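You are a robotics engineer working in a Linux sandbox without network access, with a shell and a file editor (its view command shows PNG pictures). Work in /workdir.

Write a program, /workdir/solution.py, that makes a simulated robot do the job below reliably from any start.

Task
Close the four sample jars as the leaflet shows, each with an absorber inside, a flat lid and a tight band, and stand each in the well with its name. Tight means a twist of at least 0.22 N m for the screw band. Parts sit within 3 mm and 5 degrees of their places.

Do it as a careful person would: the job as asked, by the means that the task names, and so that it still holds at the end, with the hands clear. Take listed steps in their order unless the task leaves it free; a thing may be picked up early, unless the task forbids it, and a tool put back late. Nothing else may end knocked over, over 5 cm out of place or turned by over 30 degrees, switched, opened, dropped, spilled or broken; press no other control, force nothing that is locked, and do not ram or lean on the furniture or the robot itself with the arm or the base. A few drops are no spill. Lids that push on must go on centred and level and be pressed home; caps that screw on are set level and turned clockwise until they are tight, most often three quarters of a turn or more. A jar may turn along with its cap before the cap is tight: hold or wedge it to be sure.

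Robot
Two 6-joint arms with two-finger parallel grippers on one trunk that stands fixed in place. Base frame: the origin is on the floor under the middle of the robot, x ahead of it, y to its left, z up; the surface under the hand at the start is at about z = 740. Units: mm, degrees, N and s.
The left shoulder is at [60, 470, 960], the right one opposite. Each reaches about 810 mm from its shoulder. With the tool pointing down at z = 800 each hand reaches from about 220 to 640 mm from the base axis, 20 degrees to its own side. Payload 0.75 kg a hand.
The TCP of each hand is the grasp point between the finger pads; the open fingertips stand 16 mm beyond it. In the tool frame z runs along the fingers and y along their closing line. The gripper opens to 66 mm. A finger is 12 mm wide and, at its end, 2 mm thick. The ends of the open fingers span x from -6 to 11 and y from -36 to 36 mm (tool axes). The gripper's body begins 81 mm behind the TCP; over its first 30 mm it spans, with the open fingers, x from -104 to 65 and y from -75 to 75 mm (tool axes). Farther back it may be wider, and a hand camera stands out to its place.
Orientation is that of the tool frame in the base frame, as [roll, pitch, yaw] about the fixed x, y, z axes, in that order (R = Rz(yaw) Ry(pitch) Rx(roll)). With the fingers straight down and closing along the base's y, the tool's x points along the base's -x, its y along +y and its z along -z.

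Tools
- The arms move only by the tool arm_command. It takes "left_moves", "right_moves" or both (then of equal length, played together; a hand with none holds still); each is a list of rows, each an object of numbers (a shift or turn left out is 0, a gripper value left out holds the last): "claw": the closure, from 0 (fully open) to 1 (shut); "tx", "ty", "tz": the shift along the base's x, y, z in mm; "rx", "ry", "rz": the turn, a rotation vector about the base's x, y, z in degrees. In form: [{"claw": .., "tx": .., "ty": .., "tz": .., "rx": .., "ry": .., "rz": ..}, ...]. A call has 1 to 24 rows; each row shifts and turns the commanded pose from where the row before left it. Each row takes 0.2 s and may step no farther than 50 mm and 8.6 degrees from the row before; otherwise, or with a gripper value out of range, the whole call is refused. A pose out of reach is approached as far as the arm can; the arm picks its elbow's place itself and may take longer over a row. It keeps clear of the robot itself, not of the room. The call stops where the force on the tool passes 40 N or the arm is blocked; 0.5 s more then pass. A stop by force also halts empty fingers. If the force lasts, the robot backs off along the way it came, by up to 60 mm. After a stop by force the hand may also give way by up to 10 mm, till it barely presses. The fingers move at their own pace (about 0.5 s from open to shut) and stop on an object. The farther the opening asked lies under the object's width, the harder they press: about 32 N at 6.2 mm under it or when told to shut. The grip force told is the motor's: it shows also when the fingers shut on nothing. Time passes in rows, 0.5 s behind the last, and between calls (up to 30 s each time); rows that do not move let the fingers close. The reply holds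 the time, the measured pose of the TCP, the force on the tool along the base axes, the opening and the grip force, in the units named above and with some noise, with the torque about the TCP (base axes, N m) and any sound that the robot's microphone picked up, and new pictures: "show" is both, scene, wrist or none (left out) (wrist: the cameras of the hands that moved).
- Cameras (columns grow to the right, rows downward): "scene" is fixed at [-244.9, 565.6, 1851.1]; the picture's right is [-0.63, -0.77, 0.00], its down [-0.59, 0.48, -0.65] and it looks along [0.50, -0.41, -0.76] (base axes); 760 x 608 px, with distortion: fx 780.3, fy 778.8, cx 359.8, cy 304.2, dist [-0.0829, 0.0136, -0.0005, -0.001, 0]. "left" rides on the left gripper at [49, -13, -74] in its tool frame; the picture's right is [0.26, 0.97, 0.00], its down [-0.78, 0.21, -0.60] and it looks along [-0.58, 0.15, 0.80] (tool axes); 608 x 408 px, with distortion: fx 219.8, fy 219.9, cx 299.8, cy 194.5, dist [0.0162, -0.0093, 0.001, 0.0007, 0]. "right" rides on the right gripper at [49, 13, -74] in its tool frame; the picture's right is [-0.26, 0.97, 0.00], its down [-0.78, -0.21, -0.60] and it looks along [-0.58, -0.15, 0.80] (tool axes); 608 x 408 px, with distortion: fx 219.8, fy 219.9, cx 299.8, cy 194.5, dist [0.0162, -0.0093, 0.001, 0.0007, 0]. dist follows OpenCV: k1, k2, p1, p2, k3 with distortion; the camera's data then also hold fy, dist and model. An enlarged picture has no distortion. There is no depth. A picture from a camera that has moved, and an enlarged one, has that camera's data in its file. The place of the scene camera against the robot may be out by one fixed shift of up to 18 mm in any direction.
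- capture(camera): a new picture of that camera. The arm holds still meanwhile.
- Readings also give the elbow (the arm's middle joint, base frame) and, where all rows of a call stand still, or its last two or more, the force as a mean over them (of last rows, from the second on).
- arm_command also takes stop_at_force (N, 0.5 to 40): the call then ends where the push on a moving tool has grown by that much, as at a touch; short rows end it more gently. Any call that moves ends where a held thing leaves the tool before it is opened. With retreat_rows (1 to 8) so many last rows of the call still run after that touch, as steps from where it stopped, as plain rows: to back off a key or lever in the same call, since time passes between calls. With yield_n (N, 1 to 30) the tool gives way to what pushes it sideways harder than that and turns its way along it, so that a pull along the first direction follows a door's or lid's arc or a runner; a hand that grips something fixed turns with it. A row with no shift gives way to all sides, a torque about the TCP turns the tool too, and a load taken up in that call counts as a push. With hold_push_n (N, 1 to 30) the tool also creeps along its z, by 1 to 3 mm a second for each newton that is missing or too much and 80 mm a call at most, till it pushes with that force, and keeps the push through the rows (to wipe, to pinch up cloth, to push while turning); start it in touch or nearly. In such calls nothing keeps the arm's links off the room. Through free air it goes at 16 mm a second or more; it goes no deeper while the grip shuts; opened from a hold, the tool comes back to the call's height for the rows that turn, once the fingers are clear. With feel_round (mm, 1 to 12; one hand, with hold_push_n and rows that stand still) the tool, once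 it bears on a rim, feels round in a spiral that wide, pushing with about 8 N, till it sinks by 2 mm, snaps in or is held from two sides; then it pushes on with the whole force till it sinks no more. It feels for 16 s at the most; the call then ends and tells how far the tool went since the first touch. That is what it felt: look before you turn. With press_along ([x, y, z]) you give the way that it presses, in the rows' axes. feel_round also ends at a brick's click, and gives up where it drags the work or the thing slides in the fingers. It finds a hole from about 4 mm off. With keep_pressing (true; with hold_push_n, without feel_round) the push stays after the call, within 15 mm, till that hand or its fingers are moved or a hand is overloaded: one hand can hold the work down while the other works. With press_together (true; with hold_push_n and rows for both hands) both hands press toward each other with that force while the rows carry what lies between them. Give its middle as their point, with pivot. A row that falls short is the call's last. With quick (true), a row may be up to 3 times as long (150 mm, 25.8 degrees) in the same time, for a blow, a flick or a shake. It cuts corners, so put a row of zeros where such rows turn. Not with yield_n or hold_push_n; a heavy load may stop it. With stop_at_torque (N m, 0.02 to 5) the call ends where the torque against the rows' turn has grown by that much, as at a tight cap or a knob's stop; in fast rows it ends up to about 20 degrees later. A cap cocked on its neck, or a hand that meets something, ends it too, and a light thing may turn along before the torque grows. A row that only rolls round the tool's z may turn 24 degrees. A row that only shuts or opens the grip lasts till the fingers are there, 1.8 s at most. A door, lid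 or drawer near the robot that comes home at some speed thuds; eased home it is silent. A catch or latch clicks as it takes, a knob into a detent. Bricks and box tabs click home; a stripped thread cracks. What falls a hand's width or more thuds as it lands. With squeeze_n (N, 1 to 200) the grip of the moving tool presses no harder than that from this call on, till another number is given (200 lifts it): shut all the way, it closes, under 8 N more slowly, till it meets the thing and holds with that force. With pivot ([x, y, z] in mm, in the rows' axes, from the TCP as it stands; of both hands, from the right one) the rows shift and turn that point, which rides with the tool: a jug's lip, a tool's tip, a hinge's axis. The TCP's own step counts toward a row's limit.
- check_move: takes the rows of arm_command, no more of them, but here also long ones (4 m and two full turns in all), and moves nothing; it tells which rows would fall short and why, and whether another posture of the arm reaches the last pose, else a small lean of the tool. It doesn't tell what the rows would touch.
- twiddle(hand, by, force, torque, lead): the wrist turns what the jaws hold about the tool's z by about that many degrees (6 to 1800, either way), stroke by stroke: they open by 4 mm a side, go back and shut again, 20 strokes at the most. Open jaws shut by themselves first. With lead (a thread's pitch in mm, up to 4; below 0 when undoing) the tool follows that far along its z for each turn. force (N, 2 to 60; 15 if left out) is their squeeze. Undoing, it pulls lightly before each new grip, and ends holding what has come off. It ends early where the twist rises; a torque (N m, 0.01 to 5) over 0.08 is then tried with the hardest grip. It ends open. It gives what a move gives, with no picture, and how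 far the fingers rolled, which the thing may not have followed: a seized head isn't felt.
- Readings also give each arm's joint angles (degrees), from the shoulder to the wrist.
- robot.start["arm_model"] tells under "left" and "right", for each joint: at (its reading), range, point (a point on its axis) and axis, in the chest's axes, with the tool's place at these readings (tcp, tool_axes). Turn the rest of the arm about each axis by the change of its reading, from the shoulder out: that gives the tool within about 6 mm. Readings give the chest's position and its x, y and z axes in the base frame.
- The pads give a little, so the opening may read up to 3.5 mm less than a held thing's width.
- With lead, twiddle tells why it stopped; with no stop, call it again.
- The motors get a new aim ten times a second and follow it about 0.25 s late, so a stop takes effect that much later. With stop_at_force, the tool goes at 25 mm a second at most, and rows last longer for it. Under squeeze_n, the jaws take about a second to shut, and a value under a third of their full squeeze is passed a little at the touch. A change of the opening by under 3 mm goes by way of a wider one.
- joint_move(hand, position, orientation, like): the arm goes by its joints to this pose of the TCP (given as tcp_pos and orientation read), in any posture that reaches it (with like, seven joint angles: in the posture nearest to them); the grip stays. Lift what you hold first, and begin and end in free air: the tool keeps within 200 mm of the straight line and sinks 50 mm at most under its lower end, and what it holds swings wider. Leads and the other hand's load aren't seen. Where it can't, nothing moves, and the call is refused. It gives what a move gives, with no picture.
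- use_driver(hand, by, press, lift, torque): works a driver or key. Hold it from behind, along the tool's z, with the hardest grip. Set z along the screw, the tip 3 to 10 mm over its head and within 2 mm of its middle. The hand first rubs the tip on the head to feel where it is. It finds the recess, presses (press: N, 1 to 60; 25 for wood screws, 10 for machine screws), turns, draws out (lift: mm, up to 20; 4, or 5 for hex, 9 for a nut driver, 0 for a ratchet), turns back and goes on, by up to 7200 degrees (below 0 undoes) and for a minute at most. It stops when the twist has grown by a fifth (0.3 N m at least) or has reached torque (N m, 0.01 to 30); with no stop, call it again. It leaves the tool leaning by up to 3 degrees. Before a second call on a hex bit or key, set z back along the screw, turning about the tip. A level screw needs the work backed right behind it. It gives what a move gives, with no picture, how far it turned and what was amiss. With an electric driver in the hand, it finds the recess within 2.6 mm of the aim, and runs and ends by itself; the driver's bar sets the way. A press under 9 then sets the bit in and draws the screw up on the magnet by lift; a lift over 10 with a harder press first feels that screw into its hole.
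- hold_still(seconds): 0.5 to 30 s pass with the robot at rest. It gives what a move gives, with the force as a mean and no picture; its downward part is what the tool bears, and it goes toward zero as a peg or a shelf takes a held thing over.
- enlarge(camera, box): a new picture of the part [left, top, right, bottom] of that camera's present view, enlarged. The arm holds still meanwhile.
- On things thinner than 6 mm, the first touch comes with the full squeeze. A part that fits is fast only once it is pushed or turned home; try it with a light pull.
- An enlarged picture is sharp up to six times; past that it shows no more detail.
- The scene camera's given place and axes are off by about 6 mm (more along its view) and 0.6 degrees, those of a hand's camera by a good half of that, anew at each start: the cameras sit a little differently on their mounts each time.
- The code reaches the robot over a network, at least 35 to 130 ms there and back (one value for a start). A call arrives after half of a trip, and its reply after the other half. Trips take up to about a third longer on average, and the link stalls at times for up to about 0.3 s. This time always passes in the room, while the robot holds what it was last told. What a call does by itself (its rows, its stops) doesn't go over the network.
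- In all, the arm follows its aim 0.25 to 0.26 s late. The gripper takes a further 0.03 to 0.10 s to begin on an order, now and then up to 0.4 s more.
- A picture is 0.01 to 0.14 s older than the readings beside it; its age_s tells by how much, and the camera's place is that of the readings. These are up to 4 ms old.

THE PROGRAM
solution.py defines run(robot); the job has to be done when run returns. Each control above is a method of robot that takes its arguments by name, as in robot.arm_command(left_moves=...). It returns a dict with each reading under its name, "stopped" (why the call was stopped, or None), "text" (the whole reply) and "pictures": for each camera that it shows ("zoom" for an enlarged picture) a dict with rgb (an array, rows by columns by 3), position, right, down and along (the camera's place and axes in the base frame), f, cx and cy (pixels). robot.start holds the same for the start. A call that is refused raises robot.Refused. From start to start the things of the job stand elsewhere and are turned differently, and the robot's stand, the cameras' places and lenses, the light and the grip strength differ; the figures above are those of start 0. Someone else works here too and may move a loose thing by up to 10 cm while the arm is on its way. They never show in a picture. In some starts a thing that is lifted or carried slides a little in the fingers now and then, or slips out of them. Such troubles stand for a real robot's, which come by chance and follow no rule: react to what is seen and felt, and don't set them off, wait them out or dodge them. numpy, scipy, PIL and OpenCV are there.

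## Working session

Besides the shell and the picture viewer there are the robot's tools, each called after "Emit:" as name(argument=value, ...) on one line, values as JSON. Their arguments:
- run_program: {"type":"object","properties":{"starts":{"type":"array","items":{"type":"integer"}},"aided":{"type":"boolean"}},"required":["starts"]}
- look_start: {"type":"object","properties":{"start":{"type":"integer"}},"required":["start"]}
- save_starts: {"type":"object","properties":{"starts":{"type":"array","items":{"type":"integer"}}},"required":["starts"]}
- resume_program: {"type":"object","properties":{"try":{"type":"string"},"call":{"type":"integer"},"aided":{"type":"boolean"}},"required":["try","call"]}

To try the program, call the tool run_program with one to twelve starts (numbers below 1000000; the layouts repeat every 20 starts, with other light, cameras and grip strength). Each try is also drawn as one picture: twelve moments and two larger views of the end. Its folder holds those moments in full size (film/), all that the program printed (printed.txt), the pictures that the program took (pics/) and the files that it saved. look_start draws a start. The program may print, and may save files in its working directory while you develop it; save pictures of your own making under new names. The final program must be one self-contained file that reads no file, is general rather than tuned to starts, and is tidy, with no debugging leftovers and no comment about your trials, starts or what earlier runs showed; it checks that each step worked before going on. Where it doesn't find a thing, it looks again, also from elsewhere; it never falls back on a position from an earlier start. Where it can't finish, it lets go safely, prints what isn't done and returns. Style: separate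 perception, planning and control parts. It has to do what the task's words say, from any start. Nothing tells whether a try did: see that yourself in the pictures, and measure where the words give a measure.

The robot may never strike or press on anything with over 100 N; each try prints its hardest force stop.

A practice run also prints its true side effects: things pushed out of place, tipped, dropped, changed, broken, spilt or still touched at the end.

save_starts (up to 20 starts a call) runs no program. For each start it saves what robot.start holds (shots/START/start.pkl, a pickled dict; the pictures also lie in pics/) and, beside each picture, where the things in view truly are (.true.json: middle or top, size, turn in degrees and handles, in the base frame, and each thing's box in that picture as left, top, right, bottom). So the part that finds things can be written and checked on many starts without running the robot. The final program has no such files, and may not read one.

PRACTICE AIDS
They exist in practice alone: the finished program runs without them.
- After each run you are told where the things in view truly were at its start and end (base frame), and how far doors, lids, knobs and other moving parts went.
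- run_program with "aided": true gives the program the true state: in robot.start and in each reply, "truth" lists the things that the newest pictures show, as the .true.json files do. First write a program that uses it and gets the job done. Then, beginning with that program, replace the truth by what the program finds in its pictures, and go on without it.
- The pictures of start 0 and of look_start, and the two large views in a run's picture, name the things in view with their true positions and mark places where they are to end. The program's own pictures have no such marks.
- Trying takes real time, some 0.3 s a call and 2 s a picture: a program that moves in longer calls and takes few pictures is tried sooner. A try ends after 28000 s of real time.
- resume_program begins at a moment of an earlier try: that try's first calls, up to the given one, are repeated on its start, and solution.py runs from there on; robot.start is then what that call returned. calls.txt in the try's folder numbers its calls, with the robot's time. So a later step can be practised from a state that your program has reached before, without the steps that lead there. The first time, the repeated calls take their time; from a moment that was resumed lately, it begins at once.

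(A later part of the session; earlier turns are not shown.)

View /workdir/tmp/m0.png

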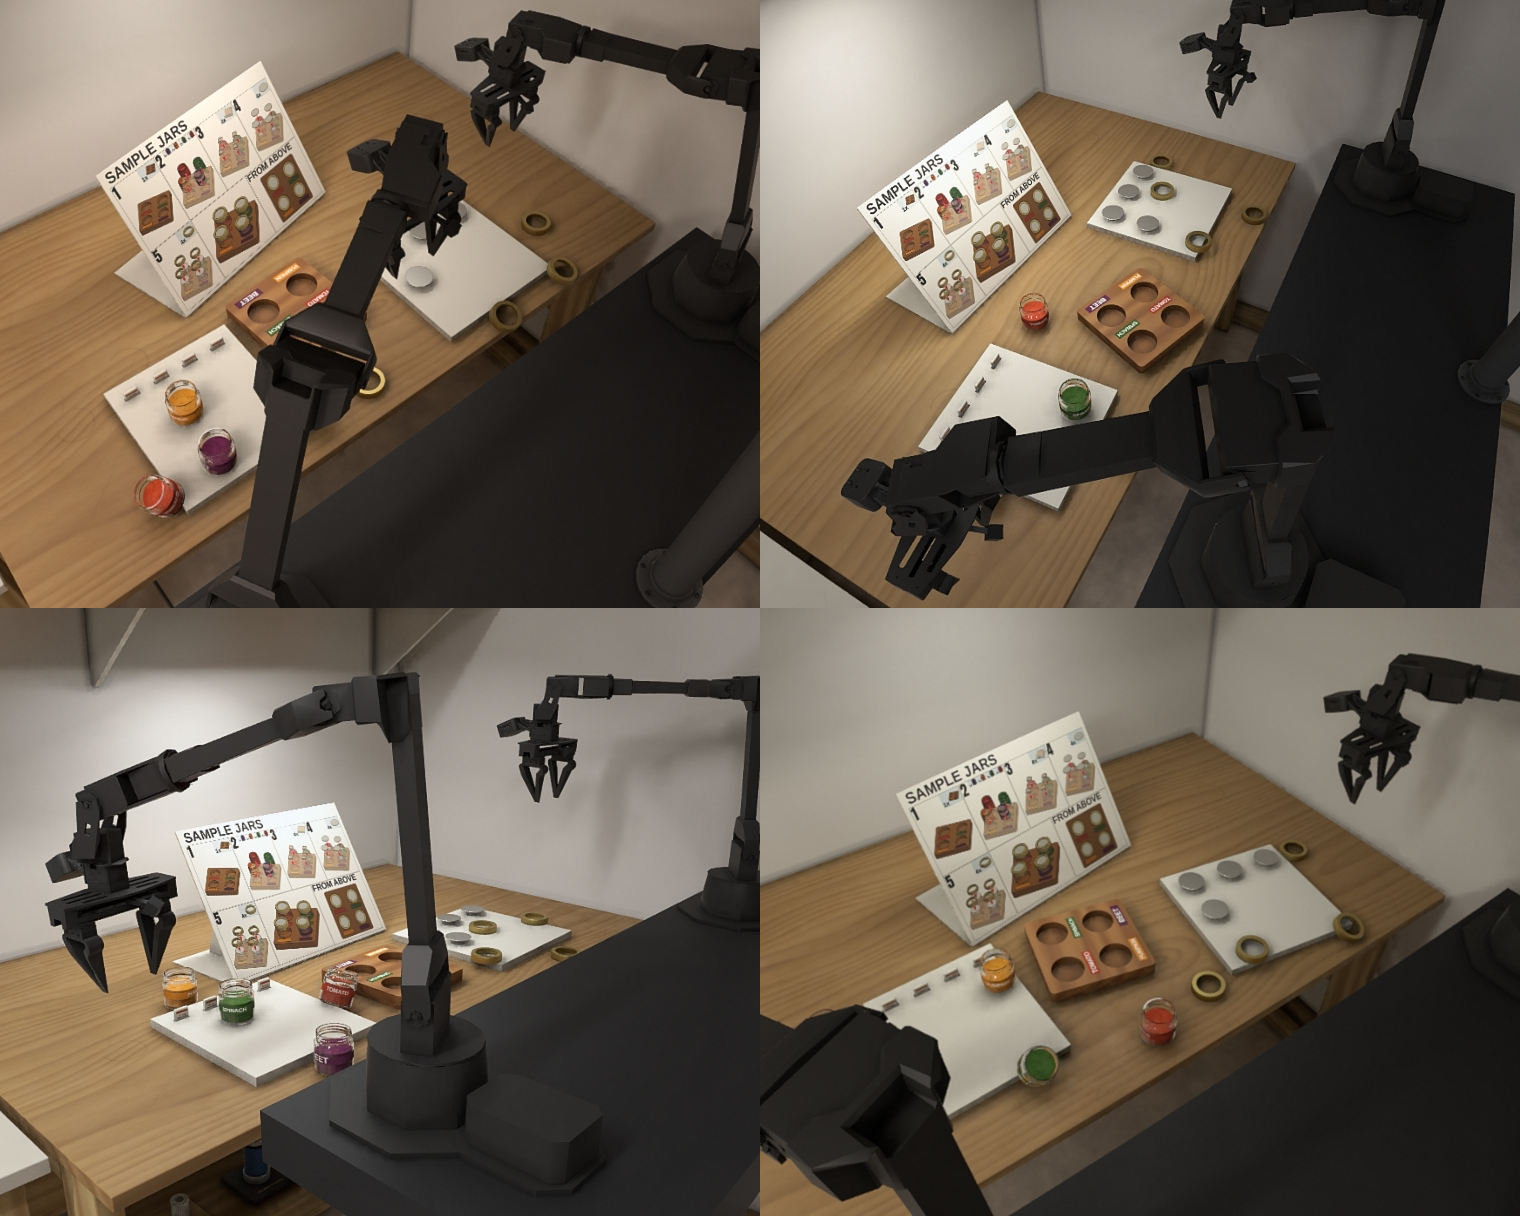

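View /workdir/tmp/m1.png

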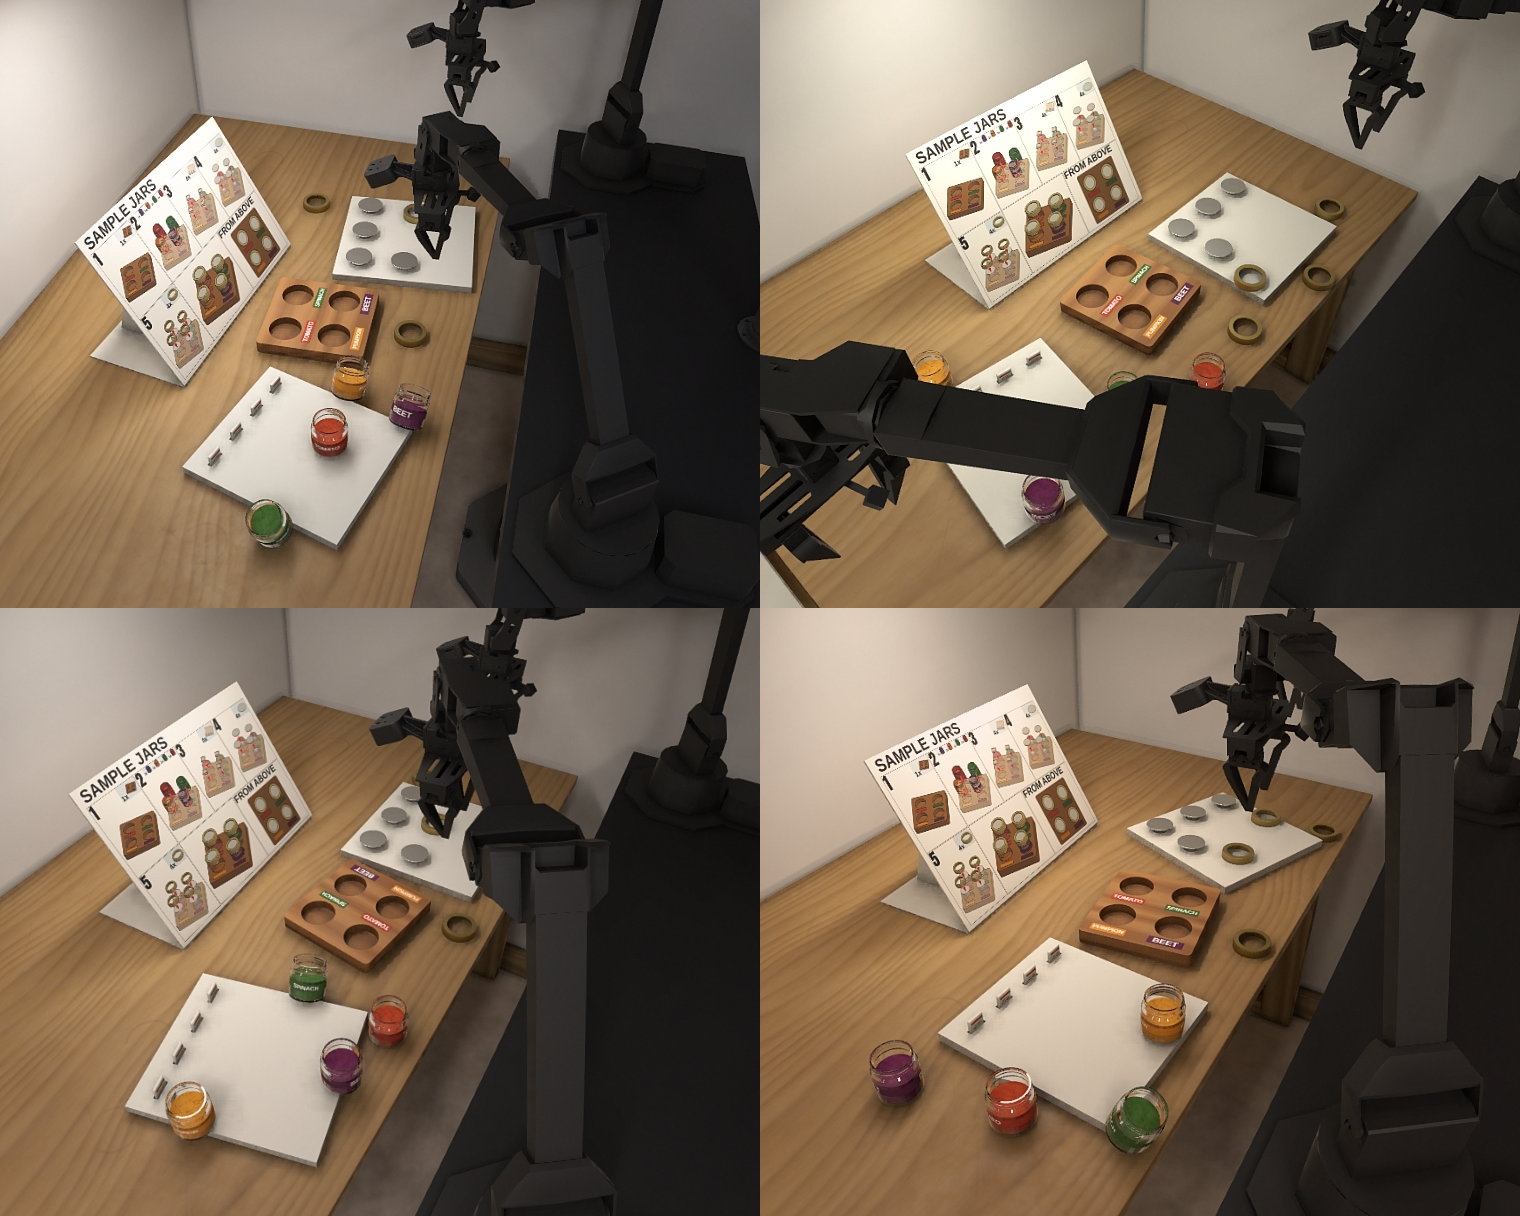

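View /workdir/tmp/m2.png

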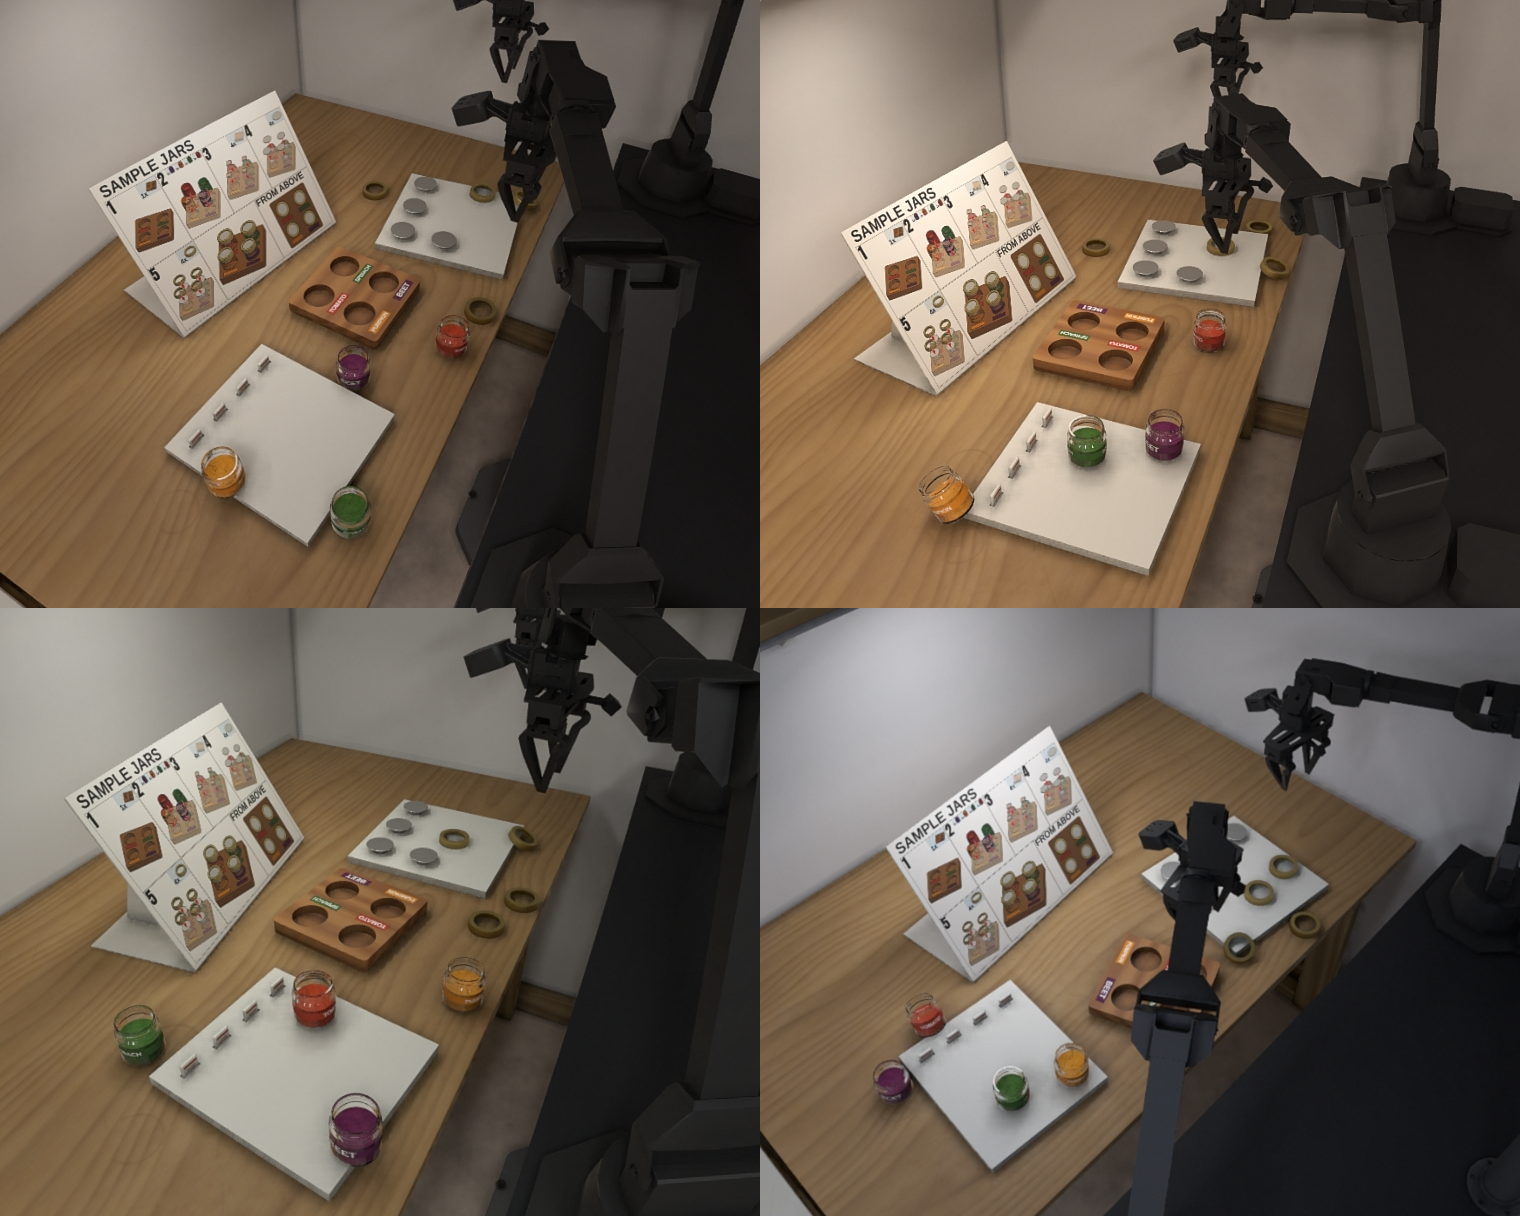

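```bash
cd /workdir; python - <<'E'
import pickle, numpy as np
for s in range(20):
    d=pickle.load(open(f'shots/{s}/start.pkl','rb'))
    p=d['pictures']
    print(s,p['scene']['position'],p['scene']['along'],p['scene']['f'],p['scene']['rgb'].shape,'L',p['left']['f'],p['left']['rgb'].shape,d['left_tcp_pos'],d['right_tcp_pos'],d['chest position'],d['arm_model']['left']['point'][1],d['arm_model']['right']['point'][1], d['left_width'])
E
python -c "import scipy,cv2,PIL,numpy;print(scipy.__version__,cv2.__version__,PIL.__version__,numpy.__version__)"; python -c "import matplotlib" ; python -c "import torch"; python -c "import mujoco"; python -c "import sklearn"; which gcc
```

```text
0 [-244.9  565.6 1851.1] [ 0.5018 -0.41   -0.7616] 780.3 (608, 760, 3) L 219.8 (408, 608, 3) [286.5, 47.3, 1088.5] [469.9, -336.9, 1010.2] [0.0, -0.1, 960.1] [60.0, 470.0, 0.0] [60.0, -470.0, 0.0] 66.2
1 [ 116.3  745.7 1656.8] [ 0.3007 -0.569  -0.7653] 570.5 (608, 760, 3) L 219.8 (408, 608, 3) [378.9, 638.9, 945.1] [432.1, -372.1, 989.5] [-0.0, -0.0, 960.0] [60.0, 470.0, 0.0] [60.0, -470.0, 0.0] 66.0
2 [-402.6 1037.7 1288.2] [ 0.6738 -0.6773 -0.2954] 780.3 (608, 760, 3) L 219.8 (408, 608, 3) [382.2, 632.6, 948.3] [389.5, -287.3, 1055.9] [-0.0, -0.0, 960.0] [60.0, 470.0, 0.0] [60.0, -470.0, 0.0] 66.1
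3 [-123.8  486.5 1606.2] [ 0.5908 -0.4098 -0.695 ] 637.8 (608, 760, 3) L 219.8 (408, 608, 3) [386.4, 623.9, 945.3] [378.8, -362.0, 1026.6] [-0.0, -0.0, 960.1] [60.0, 470.0, 0.0] [60.0, -470.0, 0.0] 66.0
4 [ 219.7 1056.  1728. ] [ 0.1745 -0.7137 -0.6784] 780.3 (608, 760, 3) L 219.8 (408, 608, 3) [351.4, 42.0, 957.5] [373.7, -303.2, 1027.0] [0.1, -0.0, 960.1] [60.0, 470.0, 0.0] [60.0, -470.0, 0.0] 66.1
5 [  30.7  672.4 1613.7] [ 0.4504 -0.5103 -0.7326] 654.7 (608, 760, 3) L 219.8 (408, 608, 3) [379.1, 644.3, 1027.5] [300.5, -188.0, 1086.9] [0.1, 0.0, 960.2] [60.0, 470.0, 0.0] [60.0, -470.0, 0.0] 66.0
6 [ 112.4  705.5 1519.6] [ 0.3493 -0.6266 -0.6967] 622.4 (608, 760, 3) L 219.8 (408, 608, 3) [352.7, 35.2, 1002.2] [395.2, -258.7, 991.1] [0.1, -0.0, 960.0] [60.0, 470.0, 0.0] [60.0, -470.0, 0.0] 66.0
7 [  97.1  836.4 1377.3] [ 0.4147 -0.7007 -0.5805] 651.6 (608, 760, 3) L 219.8 (408, 608, 3) [347.0, 71.0, 1002.6] [426.9, -371.1, 983.3] [0.0, -0.0, 960.1] [60.0, 470.0, 0.0] [60.0, -470.0, 0.0] 66.2
8 [ 201.9  695.  1529.8] [ 0.3032 -0.5979 -0.742 ] 554.3 (608, 760, 3) L 219.8 (408, 608, 3) [289.1, 24.6, 1047.5] [424.0, -332.9, 1067.4] [-0.0, -0.2, 959.9] [60.0, 470.0, 0.0] [60.0, -470.0, 0.0] 66.0
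9 [ 161.7 1119.4 1588.7] [ 0.2739 -0.7796 -0.5632] 780.3 (608, 760, 3) L 219.8 (408, 608, 3) [351.0, 43.8, 991.1] [453.7, -385.1, 1048.0] [-0.1, 0.1, 960.1] [60.0, 470.0, 0.0] [60.0, -470.0, 0.0] 65.9
10 [ 168.3  775.8 1347.4] [ 0.3697 -0.7191 -0.5884] 604.6 (608, 760, 3) L 219.8 (408, 608, 3) [280.2, 76.4, 1060.6] [397.4, -323.8, 1063.2] [-0.0, -0.0, 959.9] [60.0, 470.0, 0.0] [60.0, -470.0, 0.0] 66.1
11 [-105.7  657.4 1919.8] [ 0.4485 -0.4632 -0.7644] 780.3 (608, 760, 3) L 219.8 (408, 608, 3) [354.3, 2.8, 988.3] [437.6, -346.7, 1012.6] [0.1, -0.0, 960.2] [60.0, 470.0, 0.0] [60.0, -470.0, 0.0] 65.9
12 [-894.8 1201.3 2199.2] [ 0.5967 -0.5438 -0.59  ] 780.3 (608, 760, 3) L 219.8 (408, 608, 3) [353.7, -3.8, 957.4] [418.4, -415.5, 992.0] [0.0, -0.1, 960.0] [60.0, 470.0, 0.0] [60.0, -470.0, 0.0] 65.7
13 [ 190.9 -440.7 1667.4] [ 0.3026  0.3703 -0.8782] 636.1 (608, 760, 3) L 219.8 (408, 608, 3) [353.3, 12.7, 956.7] [391.7, -440.5, 1067.7] [-0.1, 0.0, 959.8] [60.0, 470.0, 0.0] [60.0, -470.0, 0.0] 66.0
14 [-110.   496.  1944.6] [ 0.4403 -0.3523 -0.8258] 780.3 (608, 760, 3) L 219.8 (408, 608, 3) [344.4, 81.6, 995.0] [344.5, -237.2, 1047.0] [-0.1, -0.1, 960.1] [60.0, 470.0, 0.0] [60.0, -470.0, 0.0] 65.8
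15 [ 110.  1092.2 1555.9] [ 0.3414 -0.7604 -0.5525] 780.3 (608, 760, 3) L 219.8 (408, 608, 3) [347.5, 67.0, 1019.5] [463.9, -342.4, 987.6] [-0.1, 0.2, 959.9] [60.0, 470.0, 0.0] [60.0, -470.0, 0.0] 66.1
16 [ 113.1  602.1 1696.3] [ 0.2918 -0.4727 -0.8315] 545.7 (608, 760, 3) L 219.8 (408, 608, 3) [388.0, 619.6, 941.6] [432.0, -398.9, 980.0] [-0.1, 0.1, 960.0] [60.0, 470.0, 0.0] [60.0, -470.0, 0.0] 66.0
17 [ 198.7  673.2 1516. ] [ 0.3126 -0.619  -0.7205] 601.2 (608, 760, 3) L 219.8 (408, 608, 3) [350.6, 52.3, 1006.9] [337.2, -248.2, 1032.3] [0.0, -0.2, 959.8] [60.0, 470.0, 0.0] [60.0, -470.0, 0.0] 66.1
18 [ 124.7  611.9 1671.4] [ 0.2805 -0.5152 -0.8099] 554.6 (608, 760, 3) L 219.8 (408, 608, 3) [402.6, 583.5, 945.3] [407.7, -369.1, 1046.6] [0.1, -0.1, 960.0] [60.0, 470.0, 0.0] [60.0, -470.0, 0.0] 66.0
19 [ 392.7  857.8 1417.8] [ 0.1035 -0.7552 -0.6473] 577.4 (608, 760, 3) L 219.8 (408, 608, 3) [351.6, 44.2, 1020.4] [335.4, -301.6, 1088.4] [-0.1, 0.0, 959.8] [60.0, 470.0, 0.0] [60.0, -470.0, 0.0] 65.8
1.16.1 4.12.0 12.3.0 2.3.5Traceback (most recent call last):
  File "<string>", line 1, in <module>
    import matplotlib
ModuleNotFoundError: No module named 'matplotlib'
Traceback (most recent call last):
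  File "<string>", line 1, in <module>
    import torch
ModuleNotFoundError: No module named 'torch'
Traceback (most recent call last):
  File "<string>", line 1, in <module>
    import sklearn
ModuleNotFoundError: No module named 'sklearn'
which: no gcc in (/usr/local/sbin:/usr/local/bin:/usr/sbin:/usr/bin:/sbin:/bin)
```

```bash
cd /workdir; cat > solution.py <<'E'
import numpy as np
def run(robot):
    print([a for a in dir(robot) if not a.startswith('_')])
    r=robot.enlarge(camera='scene',box=[140,50,390,250])
    print(r['text']); print({k:v for k,v in r['pictures']['zoom'].items() if k!='rgb'}, r['pictures']['zoom']['rgb'].shape)
    robot.enlarge(camera='scene',box=[180,150,400,326])
    robot.enlarge(camera='scene',box=[295,235,455,363])
    robot.enlarge(camera='scene',box=[390,160,590,320])
    robot.enlarge(camera='scene',box=[150,325,300,445])
E
```

```text
(no output)
```

Emit:
run_program(starts=[5], aided=true)

```text
start 5: the program ran to its end; ended at 0 s after 5 calls; force stops 0; side effects: none; picture: runs/003_start5/film.png
truly, at the start (base frame, mm): jar holder middle [536.0, 60.0, 753.0], turned -82.0 degrees; tomato jar middle [324.0, 123.0, 769.0], turned 172.0 degrees; flat lid middle [486.0, -136.0, 766.0], turned -90.0 degrees; spinach jar middle [399.0, 238.0, 769.0], turned 176.0 degrees; small absorber sachet middle [581.0, 386.0, 760.0], turned -100.0 degrees; flat lid middle [575.0, -136.0, 766.0], turned -90.0 degrees; pumpkin jar middle [655.0, 409.0, 769.0], turned -81.0 degrees; small absorber sachet middle [571.0, 331.0, 760.0], turned -100.0 degrees; flat lid middle [575.0, -225.0, 766.0], turned -90.0 degrees; beet jar middle [365.0, 442.0, 784.0], turned 47.0 degrees; small absorber sachet middle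 [561.0, 276.0, 760.0], turned -100.0 degrees; flat lid middle [575.0, -314.0, 766.0], turned -90.0 degrees; screw band middle [394.0, -409.0, 747.0], turned -101.0 degrees; screw band middle [342.0, -16.0, 747.0], turned 148.0 degrees; screw band middle [309.0, -214.0, 747.0], turned -8.0 degrees; screw band middle [399.0, -114.0, 762.0], turned 42.0 degrees
truly, at the end (base frame, mm): jar holder middle [536.0, 60.0, 753.0], turned -82.0 degrees; tomato jar middle [324.0, 123.0, 769.0], turned 172.0 degrees; flat lid middle [486.0, -136.0, 766.0], turned -90.0 degrees; spinach jar middle [399.0, 238.0, 769.0], turned 176.0 degrees; small absorber sachet middle [581.0, 386.0, 760.0], turned -100.0 degrees; flat lid middle [575.0, -136.0, 766.0], turned -90.0 degrees; pumpkin jar middle [655.0, 409.0, 769.0], turned -81.0 degrees; small absorber sachet middle [571.0, 331.0, 760.0], turned -100.0 degrees; flat lid middle [575.0, -225.0, 766.0], turned -90.0 degrees; beet jar middle [365.0, 442.0, 784.0], turned 47.0 degrees; small absorber sachet middle [561.0, 276.0, 760.0], turned -100.0 degrees; flat lid middle [575.0, -314.0, 766.0], turned -90.0 degrees; screw band middle [394.0, -409.0, 747.0], turned -101.0 degrees; screw band middle [342.0, -16.0, 747.0], turned 148.0 degrees; screw band middle [309.0, -214.0, 747.0], turned -8.0 degrees; screw band middle [399.0, -114.0, 762.0], turned 42.0 degrees
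['Refused', 'start']
2.95 times; it has an f, cx and cy of its own
{'position': array([  30.7,  672.4, 1613.7]), 'right': array([-0.7497, -0.6618,  0.    ]), 'down': array([-0.4848,  0.5492, -0.6807]), 'along': array([ 0.4504, -0.5103, -0.7326]), 'f': 1932.2, 'cx': 665.5, 'cy': 766.9, 'age_s': 0.04} (607, 760, 3)
```

```bash
cd /workdir; ls -R runs/003_start5; cat runs/003_start5/calls.txt; python - <<'E'
from PIL import Image
import glob
fs=sorted(glob.glob('/workdir/runs/003_start5/pics/*zoom*.png'))
W=Image.new('RGB',(1520,1216))
for i,f in enumerate([fs[0],fs[2],fs[3],fs[4]]):
    W.paste(Image.open(f),(760*(i%2),608*(i//2)))
W.save('/workdir/tmp/a.png')
E
```

```text
runs/003_start5:
calls.txt
film
film.png
pics
printed.txt
solution.py

runs/003_start5/film:
00_0s.png
01_0s.png
02_0s.png
03_0s.png
04_0s.png
05_0s.png
06_0s.png
07_0s.png
08_0s.png
09_0s.png
10_0s.png
11_0s.png

runs/003_start5/pics:
000_left.json
000_left.png
000_right.json
000_right.png
000_scene.json
000_scene.png
001_zoom.json
001_zoom.png
002_zoom.json
002_zoom.png
003_zoom.json
003_zoom.png
004_zoom.json
004_zoom.png
005_zoom.json
005_zoom.png
1 0.1 s enlarge
2 0.1 s enlarge
3 0.2 s enlarge
4 0.3 s enlarge
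5 0.3 s enlarge
```

View /workdir/tmp/a.png

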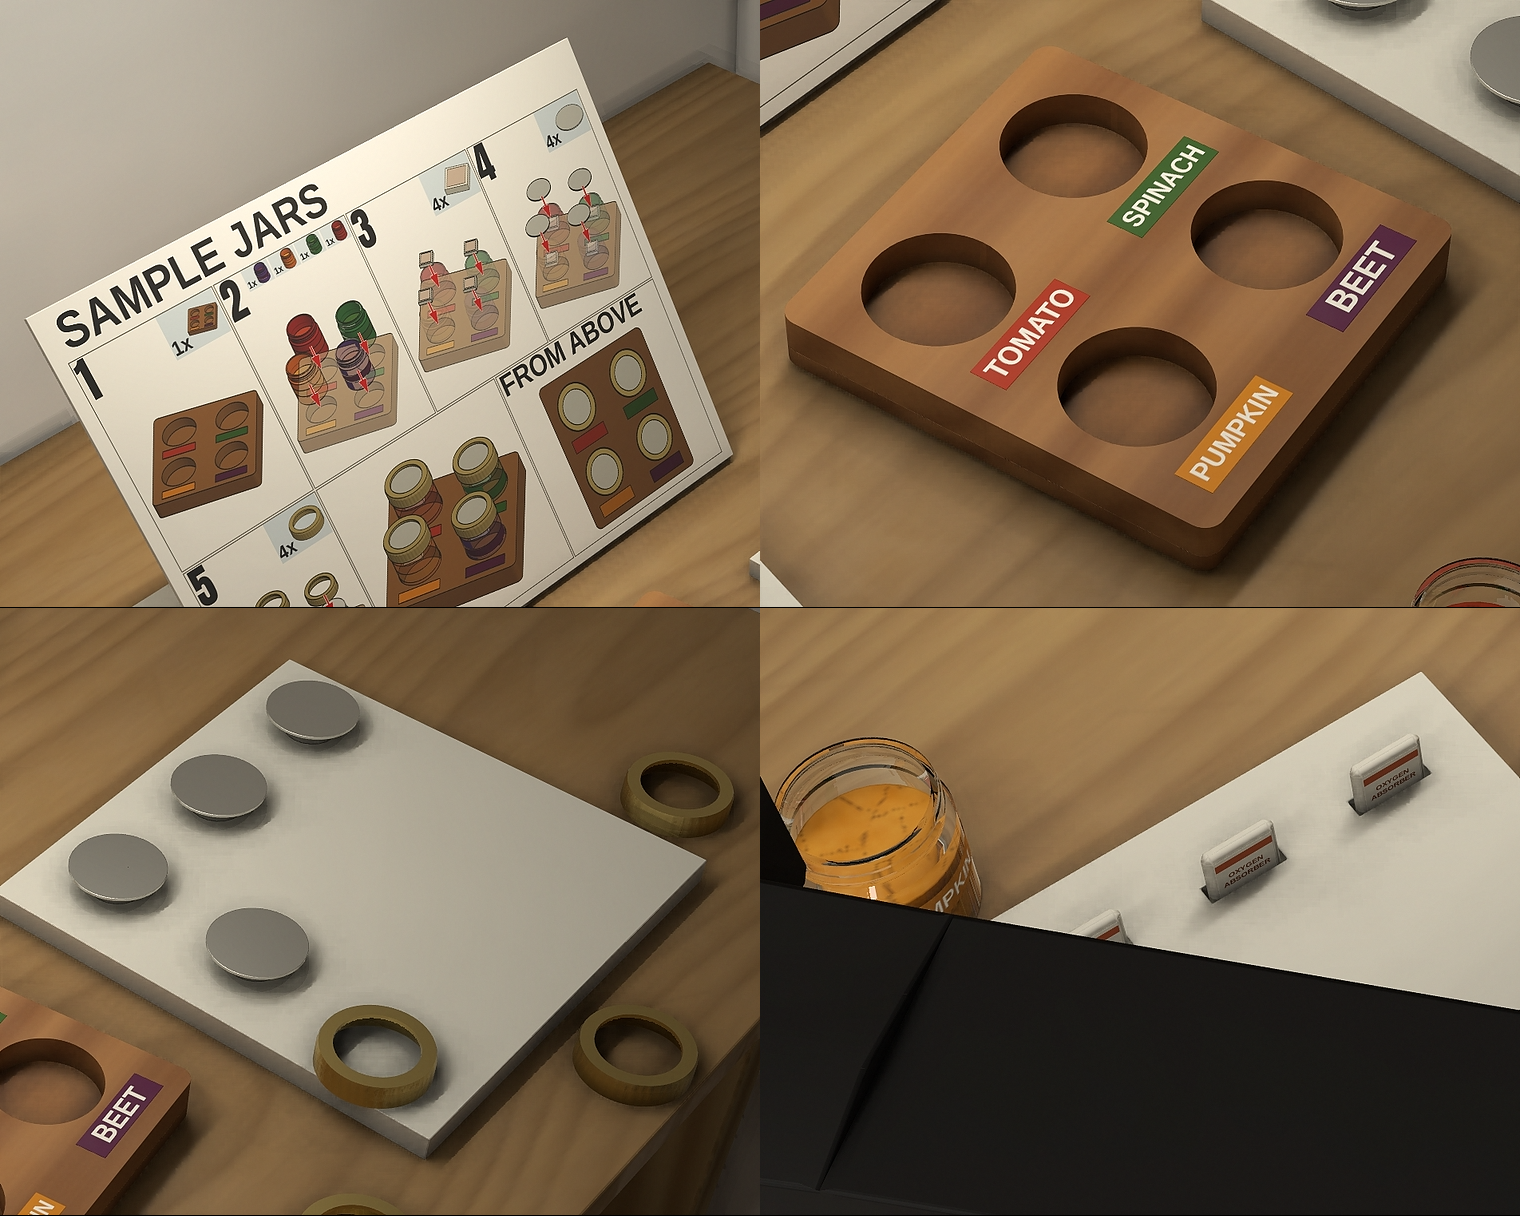

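```bash
cd /workdir; mkdir -p exp; cat > exp/base.py <<'E'
import numpy as np, pickle, time, os
from scipy.spatial.transform import Rotation as Rot
np.set_printoptions(precision=1,suppress=True,linewidth=200)
def rpy(o): return Rot.from_euler('xyz',o,degrees=True).as_matrix()
def rv(v): return Rot.from_rotvec(v,degrees=True).as_matrix()
def vr(R): return Rot.from_matrix(R).as_rotvec(degrees=True)
DOWN=np.diag([-1.,1,-1])
def toolR(az,tilt=0,spin=0):
    "tool leaning by tilt so that it points toward azimuth az"
    return rv([0,0,az])@rv([0,-tilt,0])@rv([0,0,spin])@DOWN
LOG=[]
class Bot:
    def __init__(s,robot):
        s.robot=robot; s.last=robot.start
        s.cmd={h:(np.array(s.last[h+'_tcp_pos']),rpy(s.last[h+'_orientation'])) for h in('left','right')}
    def call(s,name,**k):
        r=getattr(s.robot,name)(**k)
        if 'left_tcp_pos' in r or 'right_tcp_pos' in r: s.last={**s.last,**r}
        LOG.append((name,k,{a:b for a,b in r.items() if a!='pictures'}))
        return r
    def pose(s,h): return np.array(s.last[h+'_tcp_pos']),rpy(s.last[h+'_orientation'])
    def rows(s,dp,dr,step=40,astep=8,claw=None,n=None,still=0):
        n=n or int(max(1,np.ceil(np.linalg.norm(dp)/step),np.ceil(np.linalg.norm(dr)/astep)))
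        row=dict(zip(['tx','ty','tz','rx','ry','rz'],map(float,list(np.array(dp)/n)+list(np.array(dr)/n))))
        if claw is not None: row['claw']=claw
        return [dict(row) for _ in range(n)]+[{'tx':0.} for _ in range(still)]
    def step(s,h,dp,dr=(0,0,0),step=40,astep=8,claw=None,n=None,still=0,**k):
        rows=s.rows(dp,dr,step,astep,claw,n,still)
        for i in range(0,len(rows),24):
            r=s.call('arm_command',**{h+'_moves':rows[i:i+24]},**k)
            if r['stopped']: print('STOP',r['stopped']); break
        p,R=s.cmd[h]; s.cmd[h]=(p+dp,rv(dr)@R)
        return r
    def goto(s,h,p,R,**k):
        p0,R0=s.cmd[h]
        return s.step(h,np.array(p)-p0,vr(R@R0.T),**k)
    def err(s,h):
        p,R=s.pose(h); pc,Rc=s.cmd[h]
        return p-pc,vr(R@Rc.T)
def save(): pickle.dump(LOG,open('log.pkl','wb'))
E
cat > exp/e1.py <<'E'
def run(robot):
    print(os.getcwd(),os.listdir('.'),os.path.exists('/workdir/exp/base.py'))
    b=Bot(robot); h='left'
    def rep(tag):
        print(tag,'t',b.last['t'],'cmd',b.cmd[h][0],'err',*b.err(h),'F',b.last[h+'_ft_force'],b.last[h+'_ft_torque'],b.last[h+'_joint angles'])
    r=b.goto(h,[450,300,950],toolR(-20)); rep('go'); print(r['text']); print(r.keys())
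    for i in range(3):
        b.step(h,[0,0,0]); rep('zero')
    for ax in range(3):
        for d in (1,1,1,1,1,1,-1,-1,-1,-1,-1,-1,-1,-1,5,5,-5,-5):
            v=np.zeros(3); v[ax]=d
            b.step(h,v); rep(f'ax{ax} {d}')
    r=b.call('hold_still',seconds=2); rep('hold'); print(r['text'])
    r=b.call('check_move',left_moves=[{'tx':200,'ty':-250,'tz':-100}]); print(r)
    r=b.call('capture',camera='left'); print(r['text'],r.keys(),r.get('truth'))
    r=b.call('enlarge',camera='left',box=[150,50,450,250]); print(r['text'],r.keys(),r.get('truth'))
    save()
E
cat exp/base.py exp/e1.py > solution.py
```

```text
(no output)
```

Emit:
run_program(starts=[5])

```text
start 5: the program ran to its end; ended at 48 s after 62 calls; force stops 0; side effects: none; picture: runs/004_start5/film.png
truly, at the start (base frame, mm): jar holder middle [536.0, 60.0, 753.0], turned -82.0 degrees; tomato jar middle [324.0, 123.0, 769.0], turned 172.0 degrees; flat lid middle [486.0, -136.0, 766.0], turned -90.0 degrees; spinach jar middle [399.0, 238.0, 769.0], turned 176.0 degrees; small absorber sachet middle [581.0, 386.0, 760.0], turned -100.0 degrees; flat lid middle [575.0, -136.0, 766.0], turned -90.0 degrees; pumpkin jar middle [655.0, 409.0, 769.0], turned -81.0 degrees; small absorber sachet middle [571.0, 331.0, 760.0], turned -100.0 degrees; flat lid middle [575.0, -225.0, 766.0], turned -90.0 degrees; beet jar middle [365.0, 442.0, 784.0], turned 47.0 degrees; small absorber sachet middle [561.0, 276.0, 760.0], turned -100.0 degrees; flat lid middle [575.0, -314.0, 766.0], turned -90.0 degrees; screw band middle [394.0, -409.0, 747.0], turned -101.0 degrees; screw band middle [342.0, -16.0, 747.0], turned 148.0 degrees; screw band middle [309.0, -214.0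, 747.0], turned -8.0 degrees; screw band middle [399.0, -114.0, 762.0], turned 42.0 degrees
truly, at the end (base frame, mm): jar holder middle [536.0, 60.0, 753.0], turned -82.0 degrees; tomato jar middle [324.0, 123.0, 769.0], turned 172.0 degrees; small absorber sachet middle [590.0, 441.0, 760.0], turned -100.0 degrees; flat lid middle [486.0, -136.0, 766.0], turned -90.0 degrees; spinach jar middle [399.0, 238.0, 769.0], turned 176.0 degrees; small absorber sachet middle [581.0, 386.0, 760.0], turned -100.0 degrees; flat lid middle [575.0, -136.0, 766.0], turned -90.0 degrees; pumpkin jar middle [655.0, 409.0, 769.0], turned -81.0 degrees; small absorber sachet middle [571.0, 331.0, 760.0], turned -100.0 degrees; flat lid middle [575.0, -225.0, 766.0], turned -90.0 degrees; beet jar middle [365.0, 442.0, 784.0], turned 47.0 degrees; small absorber sachet middle [561.0, 276.0, 760.0], turned -100.0 degrees; flat lid middle [575.0, -314.0, 766.0], turned -90.0 degrees; screw band middle [394.0, -409.0, 747.0], turned -101.0 degrees; screw band middle [342.0, -16.0, 747.0], turned 148.0 degrees; screw band middle [309.0, -214.0, 747.0], turned -8.0 degrees
d [448. 298. 950.] err [-0.8  0.8 -3.2] [ 1.1  0.3 -0.2] F [4.4, -1.6, 0.4] [0.17, 0.36, 0.0] [24.3, 15.7, 0.0, 90.9, -0.8, 74.1, 4.2]
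ax2 -1 t 41.4 cmd [448. 298. 949.] err [-0.4  0.6 -2.2] [ 0.9  0.2 -0.2] F [6.7, -3.4, 2.9] [0.14, 0.35, 0.0] [24.3, 15.7, 0.0, 91.0, -0.8, 73.9, 4.2]
ax2 -1 t 42.1 cmd [448. 298. 948.] err [-0.1  0.4 -1.3] [ 0.9  0.1 -0.2] F [3.9, -1.6, 2.7] [0.11, 0.36, -0.01] [24.3, 15.7, 0.0, 91.0, -0.8, 73.8, 4.2]
ax2 5 t 42.9 cmd [448. 298. 953.] err [-1.1  0.9 -6.2] [ 1.1  0.3 -0.2] F [0.5, 0.8, -3.6] [-0.15, -0.29, -0.01] [24.3, 15.7, 0.0, 91.0, -0.8, 74.1, 4.2]
ax2 5 t 43.6 cmd [448. 298. 958.] err [-1.9  1.1 -8.8] [ 1.3  0.8 -0.2] F [-5.8, 3.6, -7.1] [-0.15, -0.27, -0.01] [24.3, 15.7, 0.0, 90.5, -0.8, 75.1, 4.2]
ax2 -5 t 44.4 cmd [448. 298. 953.] err [-0.5  0.4 -3.5] [ 1.1  0.3 -0.2] F [4.4, -1.7, 1.1] [0.1, 0.33, 0.0] [24.3, 15.7, 0.0, 90.5, -0.8, 74.7, 4.2]
ax2 -5 t 45.1 cmd [448. 298. 948.] err [ 0.9 -0.3 -0.6] [ 0.8 -0.1 -0.2] F [8.8, -4.2, 5.4] [0.14, 0.38, -0.03] [24.3, 15.7, 0.0, 90.9, -0.8, 73.7, 4.3]
hold t 47.9 cmd [448. 298. 948.] err [ 0.4 -0.2 -1.1] [ 0.8 -0.1 -0.2] F [5.8, -3.2, 3.3] [0.1, 0.28, 0.0] [24.3, 15.7, 0.0, 91.0, -0.8, 73.7, 4.3]
t: 47.9
left_tcp_pos: [448.4, 297.8, 946.9]
left_orientation: [179.2, -0.2, 159.8]
left_ft_force: [5.8, -3.2, 3.3]
left_mean force: [7.93, -3.11, 3.75]
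left_ft_torque: [0.1, 0.28, 0.0]
left_width: 66.0
left_gripper_force: 0.0
left_joint angles: [24.3, 15.7, 0.0, 91.0, -0.8, 73.7, 4.3]
left_elbow: [186.3, 413.5, 1234.6]
right_tcp_pos: [300.2, -188.0, 1086.7]
right_orientation: [-179.4, -0.2, -179.8]
right_ft_force: [0.6, 0.6, -0.8]
right_mean force: [0.36, 0.15, 0.13]
right_ft_torque: [0.01, -0.01, 0.0]
right_width: 66.0
right_gripper_force: 0.0
right_joint angles: [49.7, 2.8, 0.0, 81.5, -0.2, 96.3, 49.5]
right_elbow: [108.3, -413.1, 1257.8]
chest position: [0.1, 0.0, 960.2]
chest axes: [[1.0, 0.0, 0.0], [0.0, 1.0, 0.0], [0.0, 0.0, 1.0]]
{'stopped': None, 'text': 'left hand would fall short: row 1 (row 1: the arm is stretched; short by 146.0 mm and 0.0 degrees; no clear posture reaches the last pose from here)', 'left hand would fall short': 'row 1 (row 1: the arm is stretched; short by 146.0 mm and 0.0 degrees; no clear posture reaches the last pose from here)', 'pictures': {}}
taken dict_keys(['stopped', 'text', 'taken', 'pictures']) None
2.04 times; it has an f, cx and cy of its own dict_keys(['stopped', 'text', '2.04 times; it has an f, cx and cy of its own', 'pictures']) None
```

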